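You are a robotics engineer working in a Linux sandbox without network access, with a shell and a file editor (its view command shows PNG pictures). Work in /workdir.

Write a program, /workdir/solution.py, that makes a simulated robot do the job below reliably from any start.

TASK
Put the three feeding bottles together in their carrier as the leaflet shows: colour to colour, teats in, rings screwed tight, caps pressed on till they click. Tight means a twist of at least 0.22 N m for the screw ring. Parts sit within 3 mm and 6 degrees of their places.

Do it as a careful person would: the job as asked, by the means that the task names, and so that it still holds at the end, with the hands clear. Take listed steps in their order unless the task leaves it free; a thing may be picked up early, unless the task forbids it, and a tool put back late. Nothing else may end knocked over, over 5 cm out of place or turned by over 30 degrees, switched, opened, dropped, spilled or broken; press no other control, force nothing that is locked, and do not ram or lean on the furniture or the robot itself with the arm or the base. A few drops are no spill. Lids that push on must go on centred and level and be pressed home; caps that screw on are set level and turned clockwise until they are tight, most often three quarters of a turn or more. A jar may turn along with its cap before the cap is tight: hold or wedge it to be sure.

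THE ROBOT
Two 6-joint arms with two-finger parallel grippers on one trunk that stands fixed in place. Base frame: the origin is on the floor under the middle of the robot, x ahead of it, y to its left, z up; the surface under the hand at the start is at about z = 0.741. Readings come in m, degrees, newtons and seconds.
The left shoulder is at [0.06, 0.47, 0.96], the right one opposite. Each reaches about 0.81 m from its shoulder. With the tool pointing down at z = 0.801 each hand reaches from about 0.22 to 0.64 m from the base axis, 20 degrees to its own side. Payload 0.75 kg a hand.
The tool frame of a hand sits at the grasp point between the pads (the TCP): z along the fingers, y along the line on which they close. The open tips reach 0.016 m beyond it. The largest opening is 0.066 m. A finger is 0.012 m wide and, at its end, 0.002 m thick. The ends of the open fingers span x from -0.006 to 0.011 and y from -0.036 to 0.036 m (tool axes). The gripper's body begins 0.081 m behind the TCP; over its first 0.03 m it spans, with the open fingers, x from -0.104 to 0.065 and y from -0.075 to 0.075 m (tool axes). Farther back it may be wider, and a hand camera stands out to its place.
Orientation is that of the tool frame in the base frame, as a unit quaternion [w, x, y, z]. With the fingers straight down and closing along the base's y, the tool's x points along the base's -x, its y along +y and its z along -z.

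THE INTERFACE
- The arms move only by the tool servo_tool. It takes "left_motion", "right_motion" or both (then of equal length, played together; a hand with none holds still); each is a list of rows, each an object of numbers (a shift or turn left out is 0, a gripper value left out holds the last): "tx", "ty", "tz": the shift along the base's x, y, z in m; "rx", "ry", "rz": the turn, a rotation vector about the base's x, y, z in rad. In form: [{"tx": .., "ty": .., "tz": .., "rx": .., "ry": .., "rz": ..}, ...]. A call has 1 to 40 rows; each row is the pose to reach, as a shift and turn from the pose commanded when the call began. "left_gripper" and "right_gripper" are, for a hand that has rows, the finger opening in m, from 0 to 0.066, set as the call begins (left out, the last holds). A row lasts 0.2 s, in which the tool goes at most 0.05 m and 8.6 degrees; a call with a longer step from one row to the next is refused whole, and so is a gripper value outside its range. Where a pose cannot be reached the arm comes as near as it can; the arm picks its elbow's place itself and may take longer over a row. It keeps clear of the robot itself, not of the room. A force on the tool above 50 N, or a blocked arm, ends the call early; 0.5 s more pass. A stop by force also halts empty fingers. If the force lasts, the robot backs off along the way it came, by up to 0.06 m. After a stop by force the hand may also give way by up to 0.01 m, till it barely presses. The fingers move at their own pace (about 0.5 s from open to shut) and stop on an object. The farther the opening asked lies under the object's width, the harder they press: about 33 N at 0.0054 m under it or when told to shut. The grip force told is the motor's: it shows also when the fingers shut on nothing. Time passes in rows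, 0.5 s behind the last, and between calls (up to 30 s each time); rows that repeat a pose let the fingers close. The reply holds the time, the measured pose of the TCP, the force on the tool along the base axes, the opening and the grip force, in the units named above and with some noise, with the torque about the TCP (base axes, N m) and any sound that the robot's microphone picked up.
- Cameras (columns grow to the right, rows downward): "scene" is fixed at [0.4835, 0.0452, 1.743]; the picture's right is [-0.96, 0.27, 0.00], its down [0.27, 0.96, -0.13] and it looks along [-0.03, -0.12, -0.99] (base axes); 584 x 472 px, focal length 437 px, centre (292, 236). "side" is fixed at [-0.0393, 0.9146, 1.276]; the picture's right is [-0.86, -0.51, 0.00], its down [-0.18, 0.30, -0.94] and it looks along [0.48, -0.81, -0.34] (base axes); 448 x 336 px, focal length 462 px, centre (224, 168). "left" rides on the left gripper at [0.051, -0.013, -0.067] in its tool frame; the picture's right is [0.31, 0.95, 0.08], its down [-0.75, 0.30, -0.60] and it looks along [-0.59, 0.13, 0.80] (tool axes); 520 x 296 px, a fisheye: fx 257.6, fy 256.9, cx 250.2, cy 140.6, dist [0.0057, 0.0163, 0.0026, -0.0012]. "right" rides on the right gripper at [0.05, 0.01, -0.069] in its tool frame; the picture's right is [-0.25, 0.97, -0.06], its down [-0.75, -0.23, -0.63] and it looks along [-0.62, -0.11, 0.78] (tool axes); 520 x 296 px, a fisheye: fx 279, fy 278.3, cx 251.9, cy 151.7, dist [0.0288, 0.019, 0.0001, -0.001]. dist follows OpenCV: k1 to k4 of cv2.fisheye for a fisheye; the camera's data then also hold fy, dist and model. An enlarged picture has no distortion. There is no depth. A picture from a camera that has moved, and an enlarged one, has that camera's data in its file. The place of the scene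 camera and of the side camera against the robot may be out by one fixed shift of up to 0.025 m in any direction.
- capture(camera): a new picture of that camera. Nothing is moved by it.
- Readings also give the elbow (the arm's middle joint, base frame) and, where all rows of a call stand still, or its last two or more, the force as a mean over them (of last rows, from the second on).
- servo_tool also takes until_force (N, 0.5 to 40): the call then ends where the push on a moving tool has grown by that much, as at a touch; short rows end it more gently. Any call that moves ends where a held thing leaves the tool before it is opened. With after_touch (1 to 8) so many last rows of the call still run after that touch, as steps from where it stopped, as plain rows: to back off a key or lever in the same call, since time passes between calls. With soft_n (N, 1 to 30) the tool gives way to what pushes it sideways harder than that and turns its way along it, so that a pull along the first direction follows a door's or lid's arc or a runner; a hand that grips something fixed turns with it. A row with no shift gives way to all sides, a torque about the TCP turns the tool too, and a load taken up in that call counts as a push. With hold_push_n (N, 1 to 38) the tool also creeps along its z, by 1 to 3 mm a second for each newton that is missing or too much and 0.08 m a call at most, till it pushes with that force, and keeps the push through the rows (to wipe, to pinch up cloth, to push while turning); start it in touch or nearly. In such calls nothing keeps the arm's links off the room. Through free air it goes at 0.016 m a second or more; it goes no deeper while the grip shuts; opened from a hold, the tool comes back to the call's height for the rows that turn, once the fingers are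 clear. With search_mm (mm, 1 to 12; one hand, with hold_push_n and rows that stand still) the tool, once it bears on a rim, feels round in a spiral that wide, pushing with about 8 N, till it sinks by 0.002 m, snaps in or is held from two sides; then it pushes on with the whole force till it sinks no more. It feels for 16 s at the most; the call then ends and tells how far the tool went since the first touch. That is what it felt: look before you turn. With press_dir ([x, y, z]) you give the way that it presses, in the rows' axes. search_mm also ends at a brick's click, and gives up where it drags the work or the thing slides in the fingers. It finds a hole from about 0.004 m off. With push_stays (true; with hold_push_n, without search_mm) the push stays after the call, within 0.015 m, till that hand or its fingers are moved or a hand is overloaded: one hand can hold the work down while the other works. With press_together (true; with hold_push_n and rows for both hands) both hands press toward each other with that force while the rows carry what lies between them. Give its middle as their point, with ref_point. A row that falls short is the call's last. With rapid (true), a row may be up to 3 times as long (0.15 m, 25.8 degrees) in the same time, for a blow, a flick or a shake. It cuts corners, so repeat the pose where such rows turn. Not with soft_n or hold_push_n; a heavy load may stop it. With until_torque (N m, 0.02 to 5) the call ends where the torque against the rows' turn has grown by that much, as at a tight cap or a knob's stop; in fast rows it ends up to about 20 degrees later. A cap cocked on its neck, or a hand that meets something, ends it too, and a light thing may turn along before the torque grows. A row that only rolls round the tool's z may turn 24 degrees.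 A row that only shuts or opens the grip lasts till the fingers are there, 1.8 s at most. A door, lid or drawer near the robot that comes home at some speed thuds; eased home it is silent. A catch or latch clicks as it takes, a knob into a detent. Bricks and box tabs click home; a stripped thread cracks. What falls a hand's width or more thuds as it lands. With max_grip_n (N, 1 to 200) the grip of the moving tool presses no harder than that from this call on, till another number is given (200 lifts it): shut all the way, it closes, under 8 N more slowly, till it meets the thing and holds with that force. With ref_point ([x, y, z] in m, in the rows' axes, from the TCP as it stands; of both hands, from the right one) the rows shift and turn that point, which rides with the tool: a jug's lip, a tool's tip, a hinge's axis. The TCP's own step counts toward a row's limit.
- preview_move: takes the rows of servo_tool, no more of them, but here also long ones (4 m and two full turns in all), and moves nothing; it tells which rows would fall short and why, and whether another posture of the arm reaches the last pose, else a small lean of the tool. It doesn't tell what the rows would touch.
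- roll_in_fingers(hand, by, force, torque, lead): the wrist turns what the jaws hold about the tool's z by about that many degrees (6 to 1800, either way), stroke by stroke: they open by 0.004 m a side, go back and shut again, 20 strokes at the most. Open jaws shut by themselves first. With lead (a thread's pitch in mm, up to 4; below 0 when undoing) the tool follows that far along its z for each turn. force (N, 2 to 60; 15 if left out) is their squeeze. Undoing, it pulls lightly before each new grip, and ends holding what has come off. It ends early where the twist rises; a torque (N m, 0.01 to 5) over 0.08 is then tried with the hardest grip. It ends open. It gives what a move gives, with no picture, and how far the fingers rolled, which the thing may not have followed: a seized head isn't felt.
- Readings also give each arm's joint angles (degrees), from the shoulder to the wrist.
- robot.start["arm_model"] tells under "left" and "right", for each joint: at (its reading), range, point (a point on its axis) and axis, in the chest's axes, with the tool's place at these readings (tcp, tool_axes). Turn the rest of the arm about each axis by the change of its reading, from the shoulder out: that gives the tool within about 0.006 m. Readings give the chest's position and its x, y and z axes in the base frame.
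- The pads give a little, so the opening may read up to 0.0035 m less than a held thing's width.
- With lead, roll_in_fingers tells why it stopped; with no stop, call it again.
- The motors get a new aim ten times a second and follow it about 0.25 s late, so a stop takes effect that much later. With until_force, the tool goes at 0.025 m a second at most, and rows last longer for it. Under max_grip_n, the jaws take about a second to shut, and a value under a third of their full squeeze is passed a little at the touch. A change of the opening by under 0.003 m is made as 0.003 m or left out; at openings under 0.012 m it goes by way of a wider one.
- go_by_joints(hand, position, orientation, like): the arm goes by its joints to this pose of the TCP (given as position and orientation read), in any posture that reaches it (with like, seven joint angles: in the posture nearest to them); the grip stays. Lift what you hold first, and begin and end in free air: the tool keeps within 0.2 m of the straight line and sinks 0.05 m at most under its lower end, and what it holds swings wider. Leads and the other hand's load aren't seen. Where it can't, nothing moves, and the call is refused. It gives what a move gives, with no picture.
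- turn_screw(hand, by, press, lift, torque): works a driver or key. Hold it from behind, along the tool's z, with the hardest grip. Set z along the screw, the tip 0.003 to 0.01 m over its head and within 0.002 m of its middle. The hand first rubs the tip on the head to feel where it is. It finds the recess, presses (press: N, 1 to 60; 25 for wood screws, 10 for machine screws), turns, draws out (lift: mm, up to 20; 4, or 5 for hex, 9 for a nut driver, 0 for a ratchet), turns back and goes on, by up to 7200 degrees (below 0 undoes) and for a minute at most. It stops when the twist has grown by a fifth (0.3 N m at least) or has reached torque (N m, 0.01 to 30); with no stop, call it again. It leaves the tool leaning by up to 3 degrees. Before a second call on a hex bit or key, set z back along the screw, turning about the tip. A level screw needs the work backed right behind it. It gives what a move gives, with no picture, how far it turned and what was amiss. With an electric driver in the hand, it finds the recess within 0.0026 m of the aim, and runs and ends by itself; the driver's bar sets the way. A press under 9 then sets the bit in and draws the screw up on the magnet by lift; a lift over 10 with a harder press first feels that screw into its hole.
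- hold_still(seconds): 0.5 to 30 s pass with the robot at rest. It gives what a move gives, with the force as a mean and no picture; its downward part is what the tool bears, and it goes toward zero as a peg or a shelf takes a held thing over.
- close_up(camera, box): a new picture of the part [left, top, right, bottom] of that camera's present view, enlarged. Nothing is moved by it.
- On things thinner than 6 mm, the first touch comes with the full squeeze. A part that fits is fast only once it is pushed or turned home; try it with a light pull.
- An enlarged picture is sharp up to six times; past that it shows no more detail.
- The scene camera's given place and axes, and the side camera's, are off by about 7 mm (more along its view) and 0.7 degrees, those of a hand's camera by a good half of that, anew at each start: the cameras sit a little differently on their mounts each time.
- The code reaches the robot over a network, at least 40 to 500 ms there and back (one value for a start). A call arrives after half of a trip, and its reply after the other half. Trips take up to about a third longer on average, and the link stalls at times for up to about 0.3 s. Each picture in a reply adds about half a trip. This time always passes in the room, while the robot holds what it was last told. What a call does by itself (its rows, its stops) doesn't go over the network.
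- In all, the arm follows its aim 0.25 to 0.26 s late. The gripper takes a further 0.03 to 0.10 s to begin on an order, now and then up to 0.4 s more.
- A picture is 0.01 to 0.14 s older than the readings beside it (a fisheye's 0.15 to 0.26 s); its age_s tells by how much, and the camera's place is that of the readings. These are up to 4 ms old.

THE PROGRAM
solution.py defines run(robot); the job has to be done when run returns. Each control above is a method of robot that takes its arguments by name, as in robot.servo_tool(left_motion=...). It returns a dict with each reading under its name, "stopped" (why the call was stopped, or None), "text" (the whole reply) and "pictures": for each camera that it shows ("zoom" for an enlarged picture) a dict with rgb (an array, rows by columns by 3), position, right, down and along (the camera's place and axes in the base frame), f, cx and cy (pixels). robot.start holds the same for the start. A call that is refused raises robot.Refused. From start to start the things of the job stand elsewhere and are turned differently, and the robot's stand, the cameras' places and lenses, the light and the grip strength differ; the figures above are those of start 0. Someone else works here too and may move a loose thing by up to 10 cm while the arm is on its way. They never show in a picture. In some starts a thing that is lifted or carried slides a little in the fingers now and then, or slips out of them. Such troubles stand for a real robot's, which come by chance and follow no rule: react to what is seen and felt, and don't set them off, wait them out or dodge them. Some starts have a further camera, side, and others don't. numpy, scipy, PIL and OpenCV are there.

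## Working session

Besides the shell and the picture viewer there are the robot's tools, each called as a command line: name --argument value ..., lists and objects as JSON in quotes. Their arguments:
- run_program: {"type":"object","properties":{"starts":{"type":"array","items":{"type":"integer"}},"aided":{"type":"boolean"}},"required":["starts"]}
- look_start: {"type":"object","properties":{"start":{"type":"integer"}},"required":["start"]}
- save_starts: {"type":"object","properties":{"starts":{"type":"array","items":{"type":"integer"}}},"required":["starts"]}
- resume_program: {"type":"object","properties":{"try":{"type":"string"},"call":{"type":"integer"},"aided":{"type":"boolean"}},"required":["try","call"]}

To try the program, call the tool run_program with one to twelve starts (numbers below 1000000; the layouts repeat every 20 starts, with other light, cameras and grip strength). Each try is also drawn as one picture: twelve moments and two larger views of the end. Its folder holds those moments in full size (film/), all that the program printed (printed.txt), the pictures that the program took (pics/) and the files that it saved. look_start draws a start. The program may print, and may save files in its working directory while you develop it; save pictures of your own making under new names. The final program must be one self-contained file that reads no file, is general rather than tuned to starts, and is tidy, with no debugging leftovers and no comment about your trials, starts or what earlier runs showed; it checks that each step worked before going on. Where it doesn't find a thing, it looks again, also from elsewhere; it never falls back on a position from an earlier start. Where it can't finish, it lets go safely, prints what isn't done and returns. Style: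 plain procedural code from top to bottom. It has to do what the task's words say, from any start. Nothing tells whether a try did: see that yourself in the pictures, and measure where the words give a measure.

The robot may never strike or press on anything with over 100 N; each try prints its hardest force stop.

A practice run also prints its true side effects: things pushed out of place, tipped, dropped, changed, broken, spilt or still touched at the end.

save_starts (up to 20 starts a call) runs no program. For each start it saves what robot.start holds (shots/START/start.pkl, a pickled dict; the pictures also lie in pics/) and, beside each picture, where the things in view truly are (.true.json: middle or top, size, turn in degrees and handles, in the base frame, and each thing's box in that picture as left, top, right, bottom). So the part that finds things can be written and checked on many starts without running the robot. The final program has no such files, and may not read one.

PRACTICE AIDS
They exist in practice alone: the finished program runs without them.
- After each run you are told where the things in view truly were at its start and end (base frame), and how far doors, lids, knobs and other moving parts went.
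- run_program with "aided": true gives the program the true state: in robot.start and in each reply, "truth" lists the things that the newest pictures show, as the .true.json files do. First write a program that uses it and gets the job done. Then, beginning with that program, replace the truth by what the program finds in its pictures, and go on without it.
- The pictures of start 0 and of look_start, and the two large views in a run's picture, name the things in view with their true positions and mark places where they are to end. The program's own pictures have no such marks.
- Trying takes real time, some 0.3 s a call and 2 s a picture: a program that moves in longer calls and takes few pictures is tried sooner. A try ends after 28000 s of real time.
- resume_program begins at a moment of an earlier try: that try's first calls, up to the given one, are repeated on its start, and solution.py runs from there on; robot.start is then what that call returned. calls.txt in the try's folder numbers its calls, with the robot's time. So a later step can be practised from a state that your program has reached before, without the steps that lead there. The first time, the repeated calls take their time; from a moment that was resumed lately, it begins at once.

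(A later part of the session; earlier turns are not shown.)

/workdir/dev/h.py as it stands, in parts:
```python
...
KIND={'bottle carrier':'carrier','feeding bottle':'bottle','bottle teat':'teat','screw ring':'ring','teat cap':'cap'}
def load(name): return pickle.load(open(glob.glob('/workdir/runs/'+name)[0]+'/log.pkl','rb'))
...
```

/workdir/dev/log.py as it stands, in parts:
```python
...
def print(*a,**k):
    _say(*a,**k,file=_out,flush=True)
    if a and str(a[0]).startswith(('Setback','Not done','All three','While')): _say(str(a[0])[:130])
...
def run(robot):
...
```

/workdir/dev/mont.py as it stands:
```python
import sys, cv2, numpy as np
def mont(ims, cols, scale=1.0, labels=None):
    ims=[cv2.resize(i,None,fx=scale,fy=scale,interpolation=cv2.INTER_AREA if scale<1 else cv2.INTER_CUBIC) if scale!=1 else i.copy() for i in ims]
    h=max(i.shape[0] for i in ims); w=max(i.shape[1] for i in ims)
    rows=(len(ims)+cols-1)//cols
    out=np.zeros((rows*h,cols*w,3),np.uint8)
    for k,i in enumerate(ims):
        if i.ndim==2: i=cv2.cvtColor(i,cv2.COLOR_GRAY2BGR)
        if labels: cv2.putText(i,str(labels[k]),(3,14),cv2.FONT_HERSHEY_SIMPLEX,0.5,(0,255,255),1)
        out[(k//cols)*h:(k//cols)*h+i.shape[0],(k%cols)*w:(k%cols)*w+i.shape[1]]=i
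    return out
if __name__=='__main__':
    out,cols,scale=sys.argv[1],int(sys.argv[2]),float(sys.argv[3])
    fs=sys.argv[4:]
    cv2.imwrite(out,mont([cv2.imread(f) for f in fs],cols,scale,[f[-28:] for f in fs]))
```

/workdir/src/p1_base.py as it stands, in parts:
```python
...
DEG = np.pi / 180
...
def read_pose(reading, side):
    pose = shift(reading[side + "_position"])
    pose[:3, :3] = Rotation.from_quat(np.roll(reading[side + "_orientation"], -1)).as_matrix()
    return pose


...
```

run_program --starts '[104,105,106,107,108]' --aided true

```text
start 104: the program ran to its end; ended at 203 s after 114 calls; force stops 0; side effects: none; picture: runs/027_start104/film.png
truly, at the start (base frame, m): bottle carrier middle [0.589, 0.043, 0.755], turned 118.0 degrees; feeding bottle middle [0.625, 0.336, 0.792], turned 123.0 degrees; bottle teat middle [0.533, 0.279, 0.762], turned 140.0 degrees; feeding bottle middle [0.555, 0.369, 0.792], turned 75.0 degrees; bottle teat middle [0.597, 0.258, 0.762], turned -15.0 degrees; feeding bottle middle [0.704, 0.355, 0.792], turned 113.0 degrees; bottle teat middle [0.681, 0.263, 0.762], turned 163.0 degrees; screw ring middle [0.52, -0.166, 0.751], turned -32.0 degrees; teat cap middle [0.427, -0.295, 0.76], turned -17.0 degrees; screw ring middle [0.428, -0.2, 0.751], turned 6.0 degrees; teat cap middle [0.607, -0.279, 0.76], turned -135.0 degrees; screw ring middle [0.594, -0.182, 0.751], turned -116.0 degrees; teat cap middle [0.493, -0.286, 0.76], turned -31.0 degrees; ring drying tray middle [0.51, -0.228, 0.742], turned -89.0 degrees
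truly, at the end (base frame, m): bottle carrier middle [0.301, 0.02, 0.755], turned 119.0 degrees; feeding bottle middle [0.342, -0.053, 0.796], turned 118.0 degrees; bottle teat middle [0.533, 0.279, 0.762], turned 140.0 degrees; feeding bottle middle [0.544, 0.38, 0.768], turned 89.0 degrees; bottle teat middle [0.597, 0.258, 0.762], turned -15.0 degrees; feeding bottle middle [0.704, 0.355, 0.792], turned 113.0 degrees; bottle teat middle [0.681, 0.263, 0.762], turned 163.0 degrees; screw ring middle [0.52, -0.166, 0.751], turned -32.0 degrees; teat cap middle [0.427, -0.295, 0.76], turned -17.0 degrees; screw ring middle [0.428, -0.2, 0.751], turned 6.0 degrees; teat cap middle [0.607, -0.279, 0.76], turned -135.0 degrees; screw ring middle [0.594, -0.182, 0.751], turned -116.0 degrees; teat cap middle [0.493, -0.286, 0.76], turned -31.0 degrees; ring drying tray middle [0.51, -0.228, 0.742], turned -89.0 degrees
Setback: the blue bottle doesn't sit in the fingers as it should
Setback: the blue bottle doesn't sit in the fingers as it should
Setback: the blue bottle doesn't sit in the fingers as it should
Not done: blue bottle, green bottle, pink teat, blue teat, green teat, pink ring, blue ring, green ring, pink cap, blue cap, green
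cpu 19 s, calls 115

start 105: the program ran to its end; ended at 716 s after 379 calls; force stops 0; side effects: none; picture: runs/027_start105/film.png
truly, at the start (base frame, m): bottle carrier middle [0.582, -0.054, 0.749], turned -59.0 degrees; feeding bottle middle [0.557, 0.258, 0.783], turned 116.0 degrees; bottle teat middle [0.489, 0.169, 0.756], turned 3.0 degrees; feeding bottle middle [0.493, 0.231, 0.783], turned 166.0 degrees; bottle teat middle [0.555, 0.145, 0.756], turned 30.0 degrees; feeding bottle middle [0.636, 0.236, 0.783], turned 7.0 degrees; bottle teat middle [0.636, 0.162, 0.756], turned 103.0 degrees; screw ring middle [0.586, -0.319, 0.745], turned -129.0 degrees; teat cap middle [0.488, -0.36, 0.754], turned -105.0 degrees; screw ring middle [0.419, -0.297, 0.745], turned -119.0 degrees; teat cap middle [0.566, -0.381, 0.754], turned 71.0 degrees; screw ring middle [0.487, -0.298, 0.745], turned 25.0 degrees; teat cap middle [0.411, -0.36, 0.754], turned 32.0 degrees; ring drying tray middle [0.488, -0.338, 0.737], turned -103.0 degrees; hand towel middle [0.665, 0.807, 1.139], its own corners [[0.645, 0.64, 0.997], [0.698, 0.962, 0.997], [0.682, 0.974, 0.999], [0.637, 0.655, 0.998]], 9% lying open
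truly, at the end (base frame, m): bottle carrier middle [0.254, -0.076, 0.749], turned -123.0 degrees; feeding bottle middle [0.296, -0.01, 0.787], turned 58.0 degrees; bottle teat middle [0.212, -0.141, 0.851], turned -90.0 degrees; feeding bottle middle [0.254, -0.075, 0.787], turned 57.0 degrees; bottle teat middle [0.254, -0.075, 0.851], turned -43.0 degrees; feeding bottle middle [0.213, -0.141, 0.787], turned -123.0 degrees; bottle teat middle [0.296, -0.011, 0.851], turned 50.0 degrees; screw ring middle [0.296, -0.01, 0.837], turned 107.0 degrees; teat cap middle [0.488, -0.36, 0.754], turned -105.0 degrees; screw ring middle [0.419, -0.297, 0.745], turned -119.0 degrees; teat cap middle [0.566, -0.381, 0.754], turned 71.0 degrees; screw ring middle [0.487, -0.298, 0.745], turned 25.0 degrees; teat cap middle [0.411, -0.36, 0.754], turned 32.0 degrees; ring drying tray middle [0.488, -0.338, 0.737], turned -103.0 degrees
Setback: the left hand stopped short of the pink bottle
Setback: the carrier isn't where it was
Setback: the carrier isn't where it was
Not done: pink ring, blue ring, green ring, pink cap, blue cap, green cap
cpu 38 s, calls 380

start 106: the program ran to its end; ended at 1272 s after 632 calls; force stops 0; side effects: none; picture: runs/027_start106/film.png
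truly, at the start (base frame, m): bottle carrier middle [0.573, 0.005, 0.753], turned -5.0 degrees; feeding bottle middle [0.569, 0.24, 0.786], turned -136.0 degrees; bottle teat middle [0.489, 0.161, 0.76], turned -39.0 degrees; feeding bottle middle [0.487, 0.241, 0.786], turned 140.0 degrees; bottle teat middle [0.551, 0.165, 0.76], turned -4.0 degrees; feeding bottle middle [0.651, 0.254, 0.786], turned -103.0 degrees; bottle teat middle [0.65, 0.157, 0.76], turned 153.0 degrees; screw ring middle [0.621, -0.251, 0.75], turned 146.0 degrees; teat cap middle [0.651, -0.324, 0.758], turned 101.0 degrees; screw ring middle [0.55, -0.254, 0.75], turned 5.0 degrees; teat cap middle [0.468, -0.385, 0.758], turned 15.0 degrees; screw ring middle [0.453, -0.279, 0.75], turned 115.0 degrees; teat cap middle [0.536, -0.339, 0.758], turned -82.0 degrees; bottle drying tray middle [0.562, 0.203, 0.741], turned -95.0 degrees
truly, at the end (base frame, m): bottle carrier middle [0.302, -0.016, 0.753], turned -121.0 degrees; feeding bottle middle [0.34, 0.049, 0.79], turned 149.0 degrees; bottle teat middle [0.34, 0.049, 0.851], turned -150.0 degrees; feeding bottle middle [0.302, -0.015, 0.79], turned 60.0 degrees; bottle teat middle [0.302, -0.015, 0.851], turned -108.0 degrees; feeding bottle middle [0.263, -0.081, 0.79], turned 147.0 degrees; bottle teat middle [0.263, -0.081, 0.851], turned 49.0 degrees; screw ring middle [0.34, 0.049, 0.838], turned -153.0 degrees; teat cap middle [0.655, -0.324, 0.758], turned 101.0 degrees; screw ring middle [0.302, -0.015, 0.838], turned 99.0 degrees; teat cap middle [0.471, -0.386, 0.758], turned 15.0 degrees; screw ring middle [0.263, -0.081, 0.838], turned -152.0 degrees; teat cap middle [0.539, -0.339, 0.758], turned -82.0 degrees
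Setback: the carrier isn't where it was
Setback: the carrier isn't where it was
Setback: the pink cap doesn't go down to its place
Not done: pink cap, blue cap, green cap
cpu 41 s, calls 633

start 107: the program ran to its end; ended at 429 s after 295 calls; force stops 0; side effects: none; picture: runs/027_start107/film.png
truly, at the start (base frame, m): bottle carrier middle [0.515, 0.003, 0.767], turned -68.0 degrees; feeding bottle middle [0.585, 0.352, 0.803], turned 73.0 degrees; bottle teat middle [0.401, 0.26, 0.774], turned -144.0 degrees; feeding bottle middle [0.505, 0.356, 0.803], turned -46.0 degrees; bottle teat middle [0.484, 0.273, 0.774], turned -100.0 degrees; feeding bottle middle [0.416, 0.37, 0.803], turned -40.0 degrees; bottle teat middle [0.561, 0.284, 0.774], turned 88.0 degrees; screw ring middle [0.468, -0.2, 0.763], turned 123.0 degrees; teat cap middle [0.538, -0.285, 0.772], turned -162.0 degrees; screw ring middle [0.623, -0.205, 0.763], turned 112.0 degrees; teat cap middle [0.463, -0.271, 0.772], turned 175.0 degrees; screw ring middle [0.556, -0.212, 0.763], turned -133.0 degrees; teat cap middle [0.619, -0.282, 0.772], turned -75.0 degrees; bottle drying tray middle [0.499, 0.319, 0.754], turned -94.0 degrees
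truly, at the end (base frame, m): bottle carrier middle [0.304, 0.03, 0.767], turned -54.0 degrees; feeding bottle middle [0.255, 0.095, 0.808], turned 36.0 degrees; bottle teat middle [0.404, 0.258, 0.774], turned 77.0 degrees; feeding bottle middle [0.305, 0.03, 0.808], turned -54.0 degrees; bottle teat middle [0.255, 0.095, 0.875], turned -139.0 degrees; feeding bottle middle [0.353, -0.037, 0.808], turned 36.0 degrees; bottle teat middle [0.563, 0.283, 0.774], turned 88.0 degrees; screw ring middle [0.468, -0.2, 0.763], turned 123.0 degrees; teat cap middle [0.538, -0.285, 0.772], turned -162.0 degrees; screw ring middle [0.623, -0.205, 0.763], turned 112.0 degrees; teat cap middle [0.463, -0.271, 0.772], turned 175.0 degrees; screw ring middle [0.556, -0.212, 0.763], turned -133.0 degrees; teat cap middle [0.619, -0.282, 0.772], turned -75.0 degrees; bottle drying tray middle [0.5, 0.318, 0.754], turned -93.0 degrees
Setback: the left arm was stopped: stopped in row 1 (left hand): the arm was blocked (hand on the robot's body); the commanded pos
Setback: the blue teat doesn't go down to its place
Setback: the blue teat doesn't go down to its place
Not done: blue teat, green teat, pink ring, blue ring, green ring, pink cap, blue cap, green cap
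cpu 22 s, calls 296

start 108: the program ran to its end; ended at 264 s after 121 calls; force stops 0; side effects: none; picture: runs/027_start108/film.png
truly, at the start (base frame, m): bottle carrier middle [0.577, 0.032, 0.751], turned -177.0 degrees; feeding bottle middle [0.683, 0.282, 0.784], turned -124.0 degrees; bottle teat middle [0.508, 0.222, 0.758], turned 52.0 degrees; feeding bottle middle [0.592, 0.309, 0.784], turned -39.0 degrees; bottle teat middle [0.6, 0.221, 0.758], turned -119.0 degrees; feeding bottle middle [0.535, 0.335, 0.784], turned -39.0 degrees; bottle teat middle [0.645, 0.198, 0.758], turned -115.0 degrees; screw ring middle [0.42, -0.177, 0.748], turned 152.0 degrees; teat cap middle [0.557, -0.322, 0.756], turned -131.0 degrees; screw ring middle [0.573, -0.2, 0.748], turned -43.0 degrees; teat cap middle [0.486, -0.301, 0.756], turned -32.0 degrees; screw ring middle [0.518, -0.179, 0.748], turned 129.0 degrees; teat cap middle [0.429, -0.249, 0.756], turned 130.0 degrees; ring drying tray middle [0.498, -0.236, 0.74], turned -102.0 degrees; bottle drying tray middle [0.594, 0.27, 0.74], turned -100.0 degrees
truly, at the end (base frame, m): bottle carrier middle [0.294, -0.032, 0.751], turned -180.0 degrees; feeding bottle middle [0.683, 0.28, 0.784], turned -140.0 degrees; bottle teat middle [0.508, 0.222, 0.758], turned 52.0 degrees; feeding bottle middle [0.592, 0.309, 0.784], turned -39.0 degrees; bottle teat middle [0.6, 0.221, 0.758], turned -119.0 degrees; feeding bottle middle [0.535, 0.335, 0.784], turned -39.0 degrees; bottle teat middle [0.645, 0.198, 0.758], turned -115.0 degrees; screw ring middle [0.42, -0.177, 0.748], turned 152.0 degrees; teat cap middle [0.557, -0.322, 0.756], turned -131.0 degrees; screw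 ring middle [0.573, -0.2, 0.748], turned -43.0 degrees; teat cap middle [0.486, -0.301, 0.756], turned -32.0 degrees; screw ring middle [0.518, -0.179, 0.748], turned 129.0 degrees; teat cap middle [0.429, -0.249, 0.756], turned 130.0 degrees; ring drying tray middle [0.498, -0.236, 0.74], turned -102.0 degrees
Setback: the carrier is still hard to reach
Setback: the pink bottle can't be set down as it is held
Setback: the pink bottle can't be set down as it is held
Not done: pink bottle, blue bottle, green bottle, pink teat, blue teat, green teat, pink ring, blue ring, green ring, pink cap, bl
cpu 20 s, calls 122
```

```bash
cd /workdir; sed -n '/==== green ring/,$p' runs/027_start106/out.txt | sed -n '14,90p' | cut -c1-140
```

```text
      down [-0.5 -0.2  0.5] lean 2.5
    #383 fit ring sup 0.91 share 1.00 d[-0.5 -0.4 -1.4 -0.9 -0.1 -0. ] E[ 0.4 -0.6 -0.4] tilt 0/1
      miss [ 0.5 -0.6 -1.4] lean 0.9
    #386 fit carrier+ sup 0.76 share 0.28 d[-0.  -0.2  0.   0.   0.  -0. ] E[-0.   0.3 -0. ] tilt 0/0 yaw 0
    #386 fit ring+ sup 0.82 share 1.00 d[ 0.4 -0.2 -0.6 -0.1 -0.1 -0. ] E[ 0.6 -0.5  0.4] tilt 0/0
 (-0.2 0.8 11.3|4) (-0.1 -0.7 5.5|3) (-0.1 -0.5 0.4|2)
      gap 47.3 force 33
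      [391] push 7 roll -1 off[-0.2 -0.2  0.2 -0.2 -0.   0.1] F[-1. -1. 11.] T0.06 g47.3
      [392] push 7 roll 166 off[-0.6  0.4  0.  -0.   0.2 -0.1] F[-0.  0. 13.] T0.01 g47.3
      turned 332 E[ 0.6 -0.5  0.7] tilt 0/0
    #397 fit carrier+ sup 0.80 share 0.29 d[-0.2 -0.   0.   0.   0.   0. ] E[-0.1  0.5 -0. ] tilt 0/0 yaw 0
    #397 fit ring+ sup 0.77 share 0.91 d[ 0.2 -0.1 -0.2  0.1 -0.2  0. ] E[ 0.2 -0.2  0.4] tilt 0/0
 (-0.7 -0.2 5.5|2) (-0.1 0.2 1.0|3) (-0.5 -0.6 -0.6|2)
      gap 47.1 force 32
      [402] push 7 roll -0 off[-0.3  0.2 -0.2 -0.1  0.   0. ] F[-1. -3. 10.] T0.02 g47.0
      [403] stopped: stopped in row 9 (right hand): the torque grew by the amount asked; the commanded pose is now the measured one; heard: 
      [403] push 7 roll 48 off[ 0.   0.2  1.1 -0.  -0.1  0.2] F[ 1. -0.  4.] T-0.11 g47.0
      [404] push 20 roll 48 off[ 0.1  0.1 -0.1 -0.  -0.1  0.1] F[-0. -1. 13.] T-0.02 g47.0
      [406] push 20 roll 73 off[ 0.2 -0.3  0.3 -0.1 -0.2  0.2] F[ 1.  1. 16.] T0.06 g47.0
      [407] push 7 roll 163 off[ 1.2 -3.   0.  -1.3 -0.4  0.7] F[ 0. -3.  8.] T0.67 g47.2
      turned 661 E[ 1.2  0.8 -0.3] tilt 0/0
    #412 fit carrier+ sup 0.12 share 0.29 d[-1.9  6.3  0.   0.   0.  -2.2] E[-33.2   8.1  -0. ] tilt 0/0 yaw 29
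Setback: the carrier isn't where it was
     at call 412
    #420 fit carrier+ sup 0.11 share 0.87 d[ 2.   0.1  0.   0.   0.  -4.1] E[-32.8   6.1  -0. ] tilt 0/0 yaw 25
   carrier 0.82#0 next 0.00   cap 0.88#0 0.85#1 0.78#2 next 0.00 missing []
==== green ring call 420 t 869
    #422 fit carrier+ sup 0.69 share 0.46 d[-0.   0.8  0.   0.   0.  -0.1] E[ 0.2  0.2 -0. ] tilt 0/0 yaw 0
    #422 fit ring sup 0.83 share 1.00 d[ 0.3 -0.1 -0.1  0.9 -1.2 -0. ] E[ 0.2 -0.1 -0.4] tilt 0/1
      miss [-0.3  0.4 -5.6] lean 1.5
    #424 fit carrier+ sup 0.61 share 0.22 d[-0.1 -0.9  0.   0.   0.   1. ] E[-0.6  0.6 -0. ] tilt 0/0 yaw 1
    #424 fit ring+ sup 0.57 share 1.00 d[-0.4  0.  -1.2 -0.3 -0.3 -0. ] E[1.1 0.5 4. ] tilt 0/1
 (2.4 1.0 9.2|3) (1.6 -0.3 4.5|2) (1.3 -0.8 0.2|3)
      gap 47.4 force 33
      [429] push 20 roll -166 off[-0.9  0.3 -1.1 -0.1 -0.   0.2] F[ 2.  2. 17.] T-0.01 g47.2
      [430] stopped: stopped in row 9 (right hand): the torque grew by the amount asked; the commanded pose is now the measured one; heard: 
      [430] push 20 roll -164 off[-0.9  0.6  0.2 -0.2 -0.3  0.5] F[1. 1. 3.] T0.07 g47.2
      [431] push 20 roll -165 off[-0.4  0.7 -0.1 -0.1 -0.2  0.3] F[-2. -5. 20.] T0.16 g47.2
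      [432] stopped: stopped in row 5 (right hand): the torque grew by the amount asked; the commanded pose is now the measured one; heard: 
      [432] push 20 roll -165 off[-0.3  0.8  0.3 -0.  -0.1  0.2] F[-1.  1.  5.] T0.03 g47.2
      [433] push 20 roll -165 off[-0.2  0.7 -0.1 -0.  -0.1  0.2] F[-2. -2. 15.] T0.06 g47.2
      [434] stopped: stopped in row 5 (right hand): the torque grew by the amount asked; the commanded pose is now the measured one; heard: 
      [434] push 20 roll -164 off[-0.3  0.8  0.3 -0.  -0.1  0.2] F[0. 0. 5.] T0.04 g47.2
      [435] push 20 roll -165 off[-0.3  0.7  0.  -0.  -0.1  0.2] F[ 0. -1. 15.] T0.06 g47.2
      [436] stopped: stopped in row 7 (right hand): the torque grew by the amount asked; the commanded pose is now the measured one; heard: 
      [436] push 20 roll -164 off[-0.4  0.8  0.2 -0.1 -0.2  0.3] F[-0. -0.  4.] T0.02 g47.2
      [437] push 20 roll -165 off[-0.1  0.6 -0.1  0.1  0.1 -0.1] F[-0.  0. 16.] T0.13 g47.2
      [438] stopped: stopped in row 6 (right hand): the torque grew by the amount asked; the commanded pose is now the measured one; heard: 
      [438] push 20 roll -165 off[-0.2  0.7  0.2  0.2 -0.   0. ] F[0. 1. 5.] T0.02 g47.2
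      [439] push 20 roll -165 off[-0.3  0.5 -0.   0.   0.   0. ] F[ 2.  5. 16.] T0.09 g47.2
      [440] stopped: stopped in row 7 (right hand): the torque grew by the amount asked; the commanded pose is now the measured one; heard: 
      [440] push 20 roll -165 off[-0.8  0.6  0.2 -0.2  0.   0.2] F[1. 1. 4.] T0.03 g47.2
      [441] push 20 roll -165 off[-0.3  0.7 -0.1  0.1 -0.2  0.2] F[-2. -3. 16.] T0.08 g47.2
      [442] stopped: stopped in row 6 (right hand): the torque grew by the amount asked; the commanded pose is now the measured one; heard: 
      [442] push 20 roll -165 off[-0.4  0.8  0.2  0.1 -0.2  0.2] F[-0.  0.  4.] T0.04 g47.2
      [443] push 20 roll -165 off[-0.5  0.4  0.   0.2 -0.   0. ] F[-0. -0. 13.] T0.12 g47.2
      [444] stopped: stopped in row 6 (right hand): the torque grew by the amount asked; the commanded pose is now the measured one; heard: 
      [444] push 20 roll -165 off[-0.7  0.6  0.2  0.1 -0.2  0.2] F[1. 1. 4.] T0.03 g47.2
      [445] push 20 roll -165 off[-0.5  0.4  0.   0.2 -0.   0. ] F[-1.  0. 15.] T0.10 g47.2
      [446] stopped: stopped in row 5 (right hand): the torque grew by the amount asked; the commanded pose is now the measured one; heard: 
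      [446] push 20 roll -165 off[-0.7  0.5  0.2 -0.1 -0.   0.2] F[0. 1. 3.] T0.01 g47.2
      [447] push 20 roll -165 off[-0.5  0.6 -0.1 -0.1 -0.   0.2] F[ 0. -1. 18.] T0.08 g47.2
      [448] stopped: stopped in row 5 (right hand): the torque grew by the amount asked; the commanded pose is now the measured one; heard: 
      [448] push 20 roll -165 off[-0.4  0.9  0.3  0.1 -0.1  0.1] F[-0.  0.  4.] T0.04 g47.2
      [449] push 20 roll -165 off[-0.4  0.7  0.   0.1 -0.1  0.1] F[ 2.  4. 15.] T0.06 g47.2
      [450] stopped: stopped in row 6 (right hand): the torque grew by the amount asked; the commanded pose is now the measured one; heard: 
      [450] push 20 roll -165 off[-0.5  0.8  0.1 -0.1  0.1  0.1] F[-0.  1.  4.] T0.03 g47.2
      [451] push 20 roll -165 off[-0.3  0.9 -0.  -0.1  0.1  0.1] F[ 2.  2. 16.] T0.06 g47.2
      [452] stopped: stopped in row 6 (right hand): the torque grew by the amount asked; the commanded pose is now the measured one; heard: 
      [452] push 20 roll -164 off[-0.4  1.   0.2  0.  -0.2  0.3] F[-0.  1.  5.] T0.05 g47.2
      turned 662 E[ 1.1  0.5 -1.5] tilt 0/1
    #456 fit carrier+ sup 0.60 share 0.26 d[ 0.3  0.1  0.   0.   0.  -0.8] E[-0.7  0.3 -0. ] tilt 0/0 yaw 0
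    #456 fit ring+ sup 0.68 share 0.86 d[-0.  -0.2  0.8  0.1  0.3 -0. ] E[-0.4  0.3 -0.7] tilt 0/0
 (-0.4 -0.1 9.0|2) (-0.9 -0.7 4.5|2) (-0.5 0.1 0.6|2)
      gap 47.2 force 33
      [461] push 20 roll -167 off[-0.3 -0.  -0.1 -0.2  0.2 -0. ] F[-0.  1. 17.] T-0.06 g47.2
      [462] stopped: stopped in row 10 (right hand): the torque grew by the amount asked; the commanded pose is now the measured one; heard:
```

```bash
cd /workdir && cat > sb.sh <<'EOF'
#!/bin/bash
# sb.sh RUN [lines before] [max]
for f in runs/$1*/out.txt; do echo "######## $f"; grep -m${3:-99} -B${2:-4} -E "^Setback|Traceback" $f | cut -c1-140; done
EOF
chmod +x sb.sh; ./sb.sh 027_start104 5 1; ./sb.sh 027_start105 3;  ./sb.sh 027_start106 2 2; ./sb.sh 027_start107 9 2; ./sb.sh 027_start108 11 2
```

```text
######## runs/027_start104/out.txt
      [86]  off[ 0.  -2.3  0.7 -0.2  0.2  0.1] F[-1.  1.  1.] T-0.03 g59.9
      gap 41.4 force 33
    #89 fit held bottle sup 0.72 share 0.67 d[-0.3  0.4 -0.3 -0.5 -0.2  0.1] E[-0.   0.2 -0. ] tilt 0/0 yaw -0
   place cost 0.02 [-61.  38.  72.  -1.  71. -29.]
    #91 fit held bottle sup 0.28 share 0.57 d[  0.3  -0.3  -1.1   0.1 -16.7  -0.2] E[-13.    6.   -5.7] tilt 33/17 yaw -11
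Setback: the blue bottle doesn't sit in the fingers as it should
######## runs/027_start105/out.txt
   grasp left cost 0.04 tilt 8 strain 0.00 crowd 0.00 [-25.  39.  74.   4.  59. -23.]
    #55 fit bottle sup 0.85 share 0.66 d[-0.4  0.2  0.   0.   0.   0.2] E[-0.6  0.4  0.2] tilt 0/0 yaw 0
      [57]  off[ 2.5 -0.7  9.  -0.5 -0.9 -0.3] F[-2.  0. 12.] T-0.11 g59.9
Setback: the left hand stopped short of the pink bottle
--
      [335] push 7 roll 167 off[ 0.8  1.3 -2.1  0.1  1.   1.2] F[0. 3. 2.] T-0.01 g0.0
      turned 997 E[44.8 23.4 -1.1] tilt 5/0
    #340 fit carrier+ sup 0.04 share 0.21 d[ 1.5 -3.9  0.   0.   0.   1.4] E[45.5 69.4 -0.2] tilt 0/0 yaw 31
Setback: the carrier isn't where it was
--
      [372] push 7 roll 166 off[ -0.3   3.9 -10.2   1.5   0.4   0. ] F[0. 0. 0.] T-0.04 g0.0
      turned 1330 E[-60.8  13.5  -0.4] tilt 0/0
    #377 fit carrier+ sup 0.06 share 0.20 d[ 3.3 -1.1  0.   0.   0.   0.5] E[-37.7  -2.8  -0.2] tilt 0/0 yaw 22
Setback: the carrier isn't where it was
######## runs/027_start106/out.txt
      turned 660 E[ 0.4  5.5 -0.4] tilt 0/0
    #265 fit carrier+ sup 0.31 share 0.27 d[ 1.6 -2.7  0.   0.   0.   0.7] E[33.7 18.9 -0. ] tilt 0/0 yaw 29
Setback: the carrier isn't where it was
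--
      turned 661 E[ 1.2  0.8 -0.3] tilt 0/0
    #412 fit carrier+ sup 0.12 share 0.29 d[-1.9  6.3  0.   0.   0.  -2.2] E[-33.2   8.1  -0. ] tilt 0/0 yaw 29
Setback: the carrier isn't where it was
######## runs/027_start107/out.txt
   slide [-223.2   30.8] 15 work 0.23 overlap [0. 0. 0. 0. 0. 0. 0. 0. 0. 0. 0. 0.]
   grasp left cost 0.78 tilt 16 strain 0.00 crowd 0.00 [-43.  46.  73.  -8.  49.  27.]
    #42 fit carrier sup 0.77 share 0.93 d[-1.5  1.   0.   0.   0.  -0.1] E[-1.8  0.8 -0.1] tilt 0/0 yaw -0
      [44]  off[-0.5 -0.5  0.5 -0.2  0.1  0.1] F[-5.  6.  2.] T-0.04 g44.8
      gap 17.2 force 33
      [46] E[-0.4  0.9 -0.4] tilt 0/0 yaw -1 off[ 7.1  4.4 -0.6 -0.1 -0.2  1.1] F[ 8. -6. -3.] T0.03 g17.2
      [47] E[-0.9  1.5 -2.5] tilt 0/0 yaw -1 off[-0.5  0.7 -1.6  0.2  0.4 -0.2] F[ 7. -6. -4.] T0.16 g17.2
      [48] E[-0.3  1.8 -2.4] tilt 0/0 yaw -0 off[12.   0.7 -2.2  0.1  0.  -1.1] F[ 5. -5. -8.] T-0.07 g17.2
      [51] stopped: stopped in row 1 (left hand): the arm was blocked (hand on the robot's body); the commanded pose is now the measured one
Setback: the left arm was stopped: stopped in row 1 (left hand): the arm was blocked (hand on the robot's body); the commanded pose is now t
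--
    #225 fit carrier+ sup 0.70 share 0.38 d[ 0.1  0.1  0.  -0.   0.   0. ] E[-0.9  0.1 -2.4] tilt 0/0 yaw 0
    #225 fit bottle sup 0.69 share 0.64 d[0.  0.2 0.  0.  0.  0. ] E[-1.2  0.4 -2.5] tilt 0/0 yaw 1
 (-0.8 -1.1 10.6|3) (-0.7 0.6 5.2|2) (0.1 -0.5 0.5|2)
    #230 fit held teat sup 0.78 share 0.49 d[-0.1 -0.2  0.2 -0.5  0.9 -0.3] E[-3.2  0.8  1.2] tilt 3/2
    #230 fit carrier+ sup 0.68 share 0.21 d[-0.2 -0.2 -0.   0.  -0.   0.1] E[-1.1  0.1 -2.4] tilt 0/0 yaw 0
    #230 fit bottle sup 0.74 share 0.24 d[-0.   0.1  0.  -0.1 -0.1  0. ] E[-1.4  0.6 -2.5] tilt 0/0 yaw 1
 (-0.1 -0.6 17.3|2) (0.5 0.2 11.8|2) (0.6 0.2 6.9|4) (1.3 -0.8 5.2|8) (1.1 -2.6 4.9|15)
    #235 fit held teat sup 0.72 share 0.48 d[ 0.2 -0.1 -0.3  0.3 -1.  -0.1] E[-3.3  1.   1. ] tilt 1/2
      down [ 3.1 -0.6  4.1] lean 0.6
Setback: the blue teat doesn't go down to its place
######## runs/027_start108/out.txt
map residual 0.7
==== pink bottle call 39 t 106
   slide [-279.4  -70.6] 0 work 0.17 overlap [0. 0. 0. 0. 0. 0. 0. 0. 0. 0. 0. 0.]
   grasp left cost 1.04 tilt 29 strain 0.03 crowd 0.00 [-50.  53.  67.  31.  47. 107.]
    #42 fit carrier sup 0.88 share 0.82 d[-0.9 -0.7  0.   0.   0.  -0.2] E[-0.8 -1.1  0.2] tilt 0/0 yaw -0
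      [44]  off[-0.4 -2.1  0.3 -0.2 -0.1 -0.1] F[-6.  7.  2.] T-0.06 g44.9
      gap 15.3 force 33
      [46] E[-0.   1.8  0.8] tilt 0/0 yaw 2 off[ 7.8  5.7  0.3  0.1 -0.2  0.6] F[ 7. -7. -3.] T0.00 g15.3
      [47] E[-1.1  2.2  1.2] tilt 0/0 yaw 2 off[27.3  4.9  0.8  0.  -0.1 -0.4] F[ 5. -6. -3.] T-0.08 g15.3
      [48] E[-1.1  2.2  1.2] tilt 0/0 yaw 2 off[120.4  28.4   0.8   0.   -0.1  -0.4] F[ 4. -6. -2.] T-0.07 g15.3
    #53 fit carrier sup 0.85 share 0.54 d[-0.2  2.   0.   0.   0.  -2.3] E[ 0.1 -0.7  0.2] tilt 0/0 yaw -1
Setback: the carrier is still hard to reach
--
    #82 fit held bottle sup 0.60 share 0.43 d[-1.6 -0.4  1.8  0.5 -0.1 -0. ] E[ 1.2 -0.8 -1.1] tilt 0/0 yaw 1
   place cost 0.01 [-58.  36.  88.  -1.  22.   2.]
    #84 fit held bottle sup 0.66 share 0.43 d[-1.1  0.5  1.6 -0.6 -0.6  0. ] E[ 1.9 -2.1 -1.9] tilt 20/19 yaw 5
    #84 fit carrier sup 0.83 share 0.71 d[ 0.7  0.9  0.   0.   0.  -0.3] E[ 0.1 -1.3  0.2] tilt 0/0 yaw -1
 (-0.6 -2.4 11.0|2) (-2.0 -1.7 6.0|2) (-0.9 -1.1 1.5|2) (-0.8 -0.3 -0.7|2)
    #90 fit held bottle sup 0.74 share 0.42 d[-0.4  0.2  0.5  0.  -0.1  0. ] E[ 1.6 -2.6 -0.8] tilt 0/0 yaw 5
 (-0.2 -1.0 18.1|2) (0.1 -0.5 13.9|3) (-0.1 -0.2 8.6|1) (0.7 -0.8 4.4|2) (1.3 -2.2 3.9|9) (1.8 -2.9 3.9|10)
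 (2.4 -2.8 23.7|11) (4.2 -5.5 23.4|12) (5.1 -7.6 23.3|14) (6.4 -9.4 22.6|16) (6.8 -10.4 22.2|19) (7.3 -11.8 22.1|20) (7.6 -12.2 22.0|20)
    #103 fit held bottle sup 0.65 share 0.39 d[-1.3 -0.1  0.3 -0.2  8.6  1. ] E[ 2.7 -3.1 -0.2] tilt 4/4 yaw 8
      down [-2.3  1.7 20.8] lean 3.6
   place cost inf [ -58.   74.   18.   -1.  132. -178.]
Setback: the pink bottle can't be set down as it is held
```

```bash
cd /workdir; python3 - <<'EOF'
import sys; sys.path.insert(0,'dev')
from h import *
for run,idx in(('027_start108',(47,48)),('027_start107',(48,51))):
    L=load(run)
    for i in idx:
        r=L[i][2]; P=read_pose(r,'left'); print(run,i,P[:3,3],'x',P[:3,0],'z',P[:3,2],r['left_joint angles'],r['left_elbow'],[l for l in r['text'].split('\n') if not l.startswith(('left_','right_','chest','t:'))])
EOF
grep -n -A32 -m1 "push 7" runs/027_start105/out.txt | cut -c1-130 | grep -v "fit carrier"; sed -n '/==== pink cap/,$p' runs/027_start106/out.txt | head -22 | cut -c1-140
```

```text
027_start108 47 [0.34 0.03 0.77] x [0.88 0.05 0.47] z [ 0.47  0.04 -0.88] [67.7, 45.4, 0.0, 83.1, -36.7, 48.8, -84.6] [0.1569, 0.2338, 1.1279] ["left hand out of reach, approached as far as the arm can: row 7 (row 7: the arm would meet the robot's body; short by 0.011 m and 0.0 degrees)", "left joints allow a turn about the tool's z of: [90.0, -260.0]"]
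027_start108 48 [0.34 0.03 0.77] x [0.88 0.05 0.47] z [ 0.47  0.04 -0.88] [67.7, 45.4, 0.0, 83.1, -36.7, 48.8, -84.6] [0.1569, 0.2338, 1.1279] ["left hand out of reach, approached as far as the arm can: row 1 (row 1: the arm would meet the robot's body; short by 0.007 m and 0.0 degrees)", "left joints allow a turn about the tool's z of: [90.0, -260.0]"]
027_start107 48 [0.23 0.09 0.78] x [-0.6   0.77 -0.23] z [ 0.16 -0.17 -0.97] [67.9, 25.9, 0.0, 113.8, -9.8, 28.1, 24.1] [0.1291, 0.2989, 1.2039] ["left hand out of reach, approached as far as the arm can: row 10 (row 10: the arm would meet the robot's body; short by 0.003 m and 0.0 degrees)", "left joints allow a turn about the tool's z of: [200.0, -150.0]"]
027_start107 51 [0.24 0.09 0.78] x [-0.61  0.76 -0.23] z [ 0.15 -0.17 -0.97] [66.1, 25.9, 0.0, 113.7, -9.1, 28.2, 22.6] [0.1349, 0.301, 1.2042] ["left joints allow a turn about the tool's z of: [200.0, -150.0]", 'stops so far: 1', "stopped in row 1 (left hand): the arm was blocked (hand on the robot's body); the commanded pose is now the measured one"]
163:      [288] push 7 roll -143 off[ 0.4  0.3  1.2 -0.4 -0.2  0.1] F[-1.  4.  2.] T-0.08 g48.3
164-      [289] push 20 roll -143 off[ 0.2  0.5 -0.3 -0.2 -0.   0.1] F[-1.  4. 18.] T-0.04 g48.3
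165-      [291] push 20 roll -119 off[ 0.2 -0.  -0.3  0.3  0.1  0. ] F[ 2. -2. 18.] T0.02 g48.3
166-      [292] push 7 roll 47 off[ 0.2 -0.5  0.2  0.1  0.1 -0. ] F[ 1. -2.  7.] T0.11 g48.3
167-      [293] push 20 roll 47 off[ 0.1 -0.6 -0.4  0.2 -0.  -0.1] F[ 2. -5. 17.] T0.09 g48.3
168-      [295] push 20 roll 72 off[-0.  -0.3 -0.1  0.1 -0.1 -0.2] F[ 0. -1. 16.] T0.07 g48.3
169-      [296] push 7 roll 167 off[ 0.6  0.3  0.2 -0.1  0.5  0.6] F[ 1. -1.  6.] T0.07 g48.3
170-      turned 333 E[-0.5 -0.5  0.1] tilt 0/0
171-    #301 fit ring+ sup 0.74 share 0.90 d[ 0.4  0.1  0.4 -0.1 -0.  -0. ] E[-0.2 -0.8  0.5] tilt 0/0
172- (0.4 0.3 7.6|3) (0.6 0.0 2.6|2) (0.5 -0.5 0.6|3)
173-      gap 48.3 force 32
174-      [306] stopped: stopped in row 12 (left hand): the torque grew by the amount asked; the commanded pose is now the measure
175-      [306] push 7 roll -100 off[0.7 0.3 0.9 0.  0.  0.1] F[-1.  2.  1.] T-0.10 g48.3
176-      [307] push 20 roll -100 off[ 0.6  0.2 -0.3 -0.   0.1  0.2] F[-0.  3. 22.] T0.01 g48.3
177-      [309] push 20 roll -76 off[ 0.4 -0.3 -0.5 -0.1 -0.1  0. ] F[-2.  4. 21.] T0.06 g48.3
178-      [310] push 7 roll 90 off[ 0.1 -0.9  0.4 -0.  -0.1 -0.1] F[-0. -1. 14.] T0.09 g48.3
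179-      [311] push 7 roll 166 off[-0.3 -0.5 -0.3  0.1  0.  -0.1] F[ 1. -2. 12.] T0.12 g48.3
180-      turned 664 E[-0.2 -0.8  0.7] tilt 0/0
181-    #316 fit ring+ sup 0.74 share 0.90 d[ 0.3  0.1  0.2  0.  -0.   0. ] E[-0.1 -1.   0.9] tilt 0/0
182- (-1.0 -0.4 6.5|2) (-0.8 -0.4 1.6|2) (-0.8 -0.5 0.6|2)
183-      gap 48.3 force 33
184-      [321] push 20 roll -166 off[-0.4  0.5 -0.7  0.2  0.1  0. ] F[-1.  2. 19.] T0.05 g48.3
185-      [323] push 20 roll -141 off[ 0.2 -0.2 -0.1  0.   0.   0. ] F[-2.  4. 21.] T0.08 g48.3
186-      [324] stopped: stopped in row 5 (left hand): the torque grew by the amount asked; the commanded pose is now the measured
187-      [324] push 7 roll -132 off[ 0.1 -0.3  1.6  0.   0.  -0. ] F[-2.  3.  5.] T-0.04 g48.3
188-      [325] push 20 roll -132 off[ 0.2 -0.3 -0.2 -0.2  0.1  0.2] F[ 0. -1. 13.] T0.00 g48.3
189-      [327] push 20 roll -107 off[ 0.1 -0.2  0.  -0.1  0.   0.1] F[ 1. -2. 16.] T-0.01 g48.3
190-      [328] push 7 roll 57 off[ 7.7  5.8 -0.   1.5  0.3  0.8] F[ 1.  6. 10.] T0.29 g48.3
191-      [329] push 20 roll 57 off[7.4 5.  0.1 1.1 0.3 1. ] F[ 2.  7. 22.] T0.24 g48.1
192-      [331] push 20 roll 82 off[ 4.   0.6 -5.1 -0.   0.5  1. ] F[ 7.  2. 11.] T0.27 g41.4
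193-      [332] stopped: stopped in row 4 (left hand): the held thing left the tool; the commanded pose is now the measured one; h
194-      [332] push 20 roll 85 off[-11.6  -2.   -7.3   0.7   1.   -0.7] F[-1.  2. -0.] T-0.04 g0.0
195-      [334] push 20 roll 110 off[ -2.6   8.5 -18.    2.6   1.   -0. ] F[-1.  1.  3.] T-0.02 g0.0
==== pink cap call 574 t 1167
   grasp right cost 0.35 tilt 29 strain 0.00 crowd 0.02 [  20.   51.   72.  -30.   36. -128.]
    #576 fit cap sup 0.87 share 1.00 d[-2.1  0.7  0.   0.   0.   0. ] E[-0.6 -0.7 -0.1] tilt 0/0
      [578]  off[ 0.1  0.8 -0.9 -0.   0.   0.1] F[-6. -1.  3.] T-0.07 g65.6
      gap 43.3 force 15
    #581 fit held cap sup 0.92 share 1.00 d[ 0.8  0.1 -0.8 -0.9  0.1 -0.3] E[-0.3 -0.7  0.4] tilt 1/2
   place cost 0.35 [ 56.  38.  77.  22.  44. 128.]
    #584 fit held cap sup 0.84 share 1.00 d[-0.1  0.   0.  -0.6 -0.  -0.2] E[0.6 0.1 0.2] tilt 1/1
    #584 fit carrier+ sup 0.75 share 0.27 d[-0.2  0.8  0.   0.   0.  -1. ] E[ 0.2 -0.  -0. ] tilt 0/0 yaw -0
    #584 fit ring+ sup 0.78 share 0.94 d[-0.5  0.1  0.1 -0.  -0.1  0. ] E[ 0.7  0.5 -1.3] tilt 0/0
 (0.9 -1.1 8.0|1) (1.8 -0.7 5.0|3) (1.8 -0.5 0.1|3)
    #589 fit held cap sup 0.72 share 1.00 d[ 0.   0.   0.1 -0.4 -0.4 -0.2] E[ 0.4 -0.8  0.4] tilt 1/1
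    #589 fit carrier+ sup 0.71 share 0.23 d[ 1.   0.   0.   0.   0.  -0.1] E[-0.3 -0.9 -0. ] tilt 0/0 yaw -0
 (2.3 0.4 17.0|3) (0.5 -0.2 12.2|2) (0.2 0.4 6.8|2) (0.6 1.1 4.2|4) (1.9 2.0 3.8|10)
    #594 fit held cap sup 0.76 share 1.00 d[-0.   0.1 -0.  -0.3 -0.3 -0.3] E[-0.2 -0.5  0.2] tilt 1/2
      down [-2.6  0.8  2.8] lean 1.3
   place cost 0.19 [ 56.  38.  77.  24.  44. 127.]
    #597 fit held cap sup 0.87 share 1.00 d[-0.   0.  -0.1 -0.4  0.  -0.2] E[ 0.1 -0.4  0.6] tilt 2/1
    #597 fit carrier+ sup 0.76 share 0.27 d[-0.4  0.   0.   0.   0.   0. ] E[-0.1 -0.5 -0. ] tilt 0/0 yaw -0
    #597 fit ring+ sup 0.74 share 0.94 d[-0.3 -0.   0.  -0.  -0.   0. ] E[ 0.7  0.3 -1.3] tilt 0/0
 (0.1 0.2 11.5|2) (0.1 -0.2 6.1|2) (-0.2 -0.3 0.4|2)
    #602 fit held cap sup 0.75 share 1.00 d[ 0.2  0.2 -0.  -0.4  0.2 -0.3] E[-0.4  0.3  1. ] tilt 3/1
```

View /workdir/start0/pics/000_side.png

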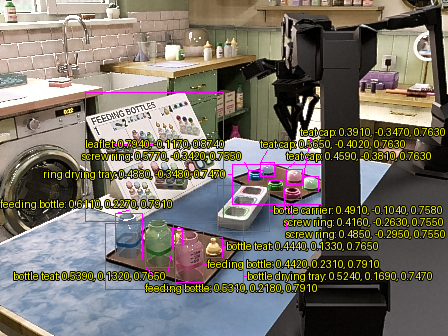

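```bash
cd /workdir && python3 - <<'EOF'
import sys; sys.path.insert(0,'dev')
from h import *
for run,side,idx in(('027_start106','right',(403,405,406,407,430,432)),('027_start105','left',(288,306,324,327,328,329,330,331))):
    L=load(run)
    for i in idx:
        n,kw,r=L[i]; rz=np.array([x['rz'] for x in kw[side+'_motion']])/DEG; p=np.array(r[side+'_position'])
        T={x['name'][-4:]:(x['yaw'],x['tilt']) for x in r['truth'] if x['name']=='bottle carrier' or x['name'] in KIND and x['name']!='bottle teat' and norm(np.array(x['centre'][:2])-p[:2])<.03}
        print(i,kw.get('until_torque'),len(rz),rz[:7].round(1),'t',r['t'],r[side+'_torque'],T,[l[:90] for l in r['text'].split('\n') if not l.startswith(('left','right','chest','t:','stops'))])
EOF
grep -E "push 7|turned|====" runs/027_start106/out.txt | sed -n '/pink ring/,/green ring/p' | cut -c1-110
```

```text
403 0.14 27 [ -0.1  -3.4 -10.1 -18.3 -26.5 -34.7 -42.8] t 827.9 [0.12, 0.01, -0.11] {'rier': (-81.0, 0), 'ttle': (-174.0, 0), 'ring': (-30.0, 0)} ['stopped in row 9 (right hand): the torque grew by the amount asked; the commanded pose is ']
405 0.38 40 [-0.7 -1.4 -2.  -2.6 -3.2 -3.8 -4.4] t 838.3 [-0.07, 0.01, 0.07] {'rier': (-81.0, 0), 'ttle': (-175.0, 0), 'ring': (-54.0, 0)} []
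406 0.38 3 [-0.4 -0.7 -0.7] t 839.7 [-0.08, 0.0, 0.06] {'rier': (-81.0, 0), 'ttle': (-175.0, 0), 'ring': (-55.0, 0)} []
407 0.14 18 [ -0.4  -4.1 -11.4 -19.6 -27.7 -35.9 -44.1] t 844.1 [-0.01, 0.2, 0.67] {'rier': (-110.0, 0), 'ttle': (156.0, 0), 'ring': (-144.0, 0)} []
430 0.37 40 [-1.1 -1.7 -2.4 -3.  -3.6 -4.2 -4.9] t 899.0 [0.04, 0.18, 0.07] {'rier': (-112.0, 0), 'ttle': (154.0, 0), 'ring': (-145.0, 0)} ['stopped in row 9 (right hand): the torque grew by the amount asked; the commanded pose is ']
432 0.19999999999999998 40 [-0.2 -0.8 -1.4 -2.  -2.6 -3.3 -3.9] t 902.4 [0.1, 0.01, 0.03] {'rier': (-112.0, 0), 'ttle': (155.0, 0), 'ring': (-145.0, 0)} ['stopped in row 5 (right hand): the torque grew by the amount asked; the commanded pose is ']
288 0.14 27 [ -0.3  -3.8 -10.6 -18.7 -26.9 -35.1 -43.3] t 438.6 [-0.2, -0.13, -0.08] {'rier': (-71.0, 0), 'ttle': (110.0, 0), 'ring': (-117.0, 0)} ['stopped in row 7 (left hand): the torque grew by the amount asked; the commanded pose is n']
306 0.14 27 [ -0.3  -3.8 -10.6 -18.8 -27.  -35.2 -43.4] t 491.4 [-0.22, -0.14, -0.1] {'rier': (-71.0, 0), 'ttle': (109.0, 0), 'ring': (-132.0, 0)} ['stopped in row 12 (left hand): the torque grew by the amount asked; the commanded pose is ']
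324 0.14 27 [ -0.1  -3.4 -10.1 -18.3 -26.5 -34.7 -42.9] t 545.1 [-0.24, 0.05, -0.04] {'rier': (-71.0, 0), 'ttle': (106.0, 0), 'ring': (-71.0, 0)} ['stopped in row 5 (left hand): the torque grew by the amount asked; the commanded pose is n']
327 0.36 4 [-0.6 -1.1 -1.3 -1.3] t 556.7 [0.14, 0.02, -0.01] {'rier': (-71.0, 0), 'ttle': (106.0, 0), 'ring': (-96.0, 0)} []
328 0.14 27 [ -0.1  -3.4 -10.1 -18.3 -26.5 -34.7 -42.9] t 562.7 [-0.01, -0.02, 0.29] {'rier': (-107.0, 0), 'ttle': (69.0, 1), 'ring': (118.0, 1)} []
329 None 5 [ 0.4  0.  -0.2 -0.3 -0.3] t 564.3 [0.47, 0.38, 0.24] {'rier': (-107.0, 0), 'ttle': (69.0, 1), 'ring': (118.0, 1)} []
330 0.12 40 [ 0.2 -0.4 -1.  -1.6 -2.2 -2.8 -3.5] t 573.0 [0.0, -0.09, 0.2] {'rier': (-103.0, 0), 'ttle': (76.0, 5), 'ring': (125.0, 5)} []
331 0.12 5 [-0.6 -1.2 -1.7 -1.9 -1.9] t 575.4 [0.04, -0.13, 0.27] {'rier': (-103.0, 0), 'ttle': (76.0, 5), 'ring': (125.0, 5)} []
==== pink ring call 215 t 378
      [248] push 7 roll -0 off[ 0.4  1.3  0.   0.2 -0.   0. ] F[ 2. -3.  9.] T0.08 g47.9
      [249] push 7 roll 166 off[ 0.   0.9 -0.2  0.1  0.1  0.1] F[-0.  3. 10.] T0.06 g47.9
      turned 332 E[-0.7  0.9  0.5] tilt 0/0
      [259] push 7 roll -1 off[ 1.8 -0.4  0.1  0.6  0.1  0. ] F[-1.  1.  8.] T0.04 g47.7
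      [260] push 7 roll 163 off[-2.2 -2.6 -0.4  0.3  0.5 -0. ] F[ 0. -3.  9.] T0.50 g47.9
      turned 660 E[ 0.4  5.5 -0.4] tilt 0/0
==== pink ring call 273 t 513
      turned 681 E[-1.6  0.8 -0.8] tilt 0/0
==== blue ring call 295 t 569
      [327] push 7 roll -0 off[ 0.2 -0.6 -0.1  0.  -0.2  0.1] F[-2. -4. 11.] T-0.01 g48.0
      [328] push 7 roll 165 off[ 0.6  0.6 -0.1 -0.4  0.   0.1] F[ 1.  3. 14.] T0.10 g47.9
      turned 331 E[ 0.1 -0.1  0.8] tilt 0/0
      [341] push 7 roll 24 off[ 0.8 -0.4  0.1 -0.2  0.  -0. ] F[ 0. -2.  9.] T0.08 g47.4
      [342] push 7 roll 118 off[-0.5 -0.1  0.4 -0.3  0.3 -0.1] F[0. 3. 3.] T-0.04 g47.4
      turned 649 E[-0.6  0.6 -0.1] tilt 0/0
==== green ring call 358 t 723
```

```bash
cd /workdir && python3 - <<'EOF'
import sys; sys.path.insert(0,'dev')
from h import *
for run,side,idx in(('027_start104','left',range(87,93)),('027_start108','left',range(80,92,2)),('027_start105','left',range(54,59)),('027_start106','right',range(592,594))):
    L=load(run)
    for i in idx:
        n,kw,r=L[i]
        if n!='servo_tool': continue
        p=np.array(r[side+'_position'])
        print(run[-3:],i,r['t'],p.round(3).tolist(),r[side+'_finger_gap'],r[side+'_wrist_force'],[(x['name'][-4:],((x['centre']-p)*1000).round().tolist(),x['yaw'],x['tilt']) for x in r['truth'] if x['name'] in KIND and norm(np.array(x['centre'][:2])-p[:2])<.05])
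EOF
python3 dev/mont.py v/a.png 3 1 runs/027_start104/f089.jpg runs/027_start104/f091.jpg runs/027_start108/f082.jpg runs/027_start108/f090.jpg runs/027_start107/f230.jpg runs/027_start106/f594.jpg
```

```text
104 87 168.7 [0.557, 0.369, 0.849] 0.0414 [5.3, -1.0, 8.7] [('ttle', [-2.0, -1.0, -57.0], 75.0, 0)]
104 88 170.5 [0.556, 0.368, 0.88] 0.0414 [1.6, -0.8, -4.2] [('ttle', [-1.0, -1.0, -57.0], 75.0, 0)]
104 90 175.6 [0.173, 0.067, 0.916] 0.0417 [1.0, 6.2, 0.0] [('ttle', [18.0, -15.0, -48.0], 41.0, 33)]
104 92 176.5 [0.173, 0.067, 0.916] 0.0417 [2.1, -0.1, -1.4] [('ttle', [18.0, -16.0, -48.0], 41.0, 33)]
108 80 198.2 [0.679, 0.289, 0.834] 0.0343 [-8.4, 2.8, 1.4] [('ttle', [4.0, -6.0, -50.0], -124.0, 0)]
108 86 211.5 [0.369, -0.029, 0.888] 0.0343 [0.3, 0.9, 2.3] [('ttle', [-1.0, -10.0, -52.0], 174.0, 0)]
108 88 213.5 [0.369, -0.028, 0.879] 0.0343 [0.3, -2.0, 2.5] [('ttle', [-1.0, -10.0, -52.0], 174.0, 0)]
105 54 128.8 [0.55, 0.254, 0.893] 0.06 [-8.0, 4.1, -0.6] [('ttle', [7.0, 4.0, -110.0], 116.0, 0)]
105 56 131.0 [0.554, 0.257, 0.861] 0.06 [0.2, -0.7, 1.7] [('ttle', [17.0, -25.0, -78.0], 114.0, 0)]
105 57 132.8 [0.56, 0.255, 0.848] 0.0599 [-1.7, 0.0, 11.6] [('ttle', [14.0, -25.0, -65.0], 114.0, 0)]
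105 58 133.7 [0.561, 0.254, 0.848] 0.06 [3.4, -1.1, 2.0] [('ttle', [14.0, -25.0, -65.0], 114.0, 0)]
106 592 1204.3 [0.339, 0.042, 0.863] 0.0467 [1.1, 0.0, 4.4] [('ttle', [1.0, 8.0, -73.0], 149.0, 0), ('teat', [1.0, 8.0, -12.0], -151.0, 0), ('ring', [2.0, 8.0, -25.0], -152.0, 0), (' cap', [2.0, 8.0, -1.0], -155.0, 1)]
106 593 1205.3 [0.34, 0.043, 0.863] 0.0467 [1.4, 1.7, 9.5] [('ttle', [1.0, 7.0, -73.0], 149.0, 1), ('teat', [1.0, 8.0, -12.0], -151.0, 1), ('ring', [1.0, 7.0, -25.0], -152.0, 1), (' cap', [1.0, 8.0, -1.0], -155.0, 1)]
```

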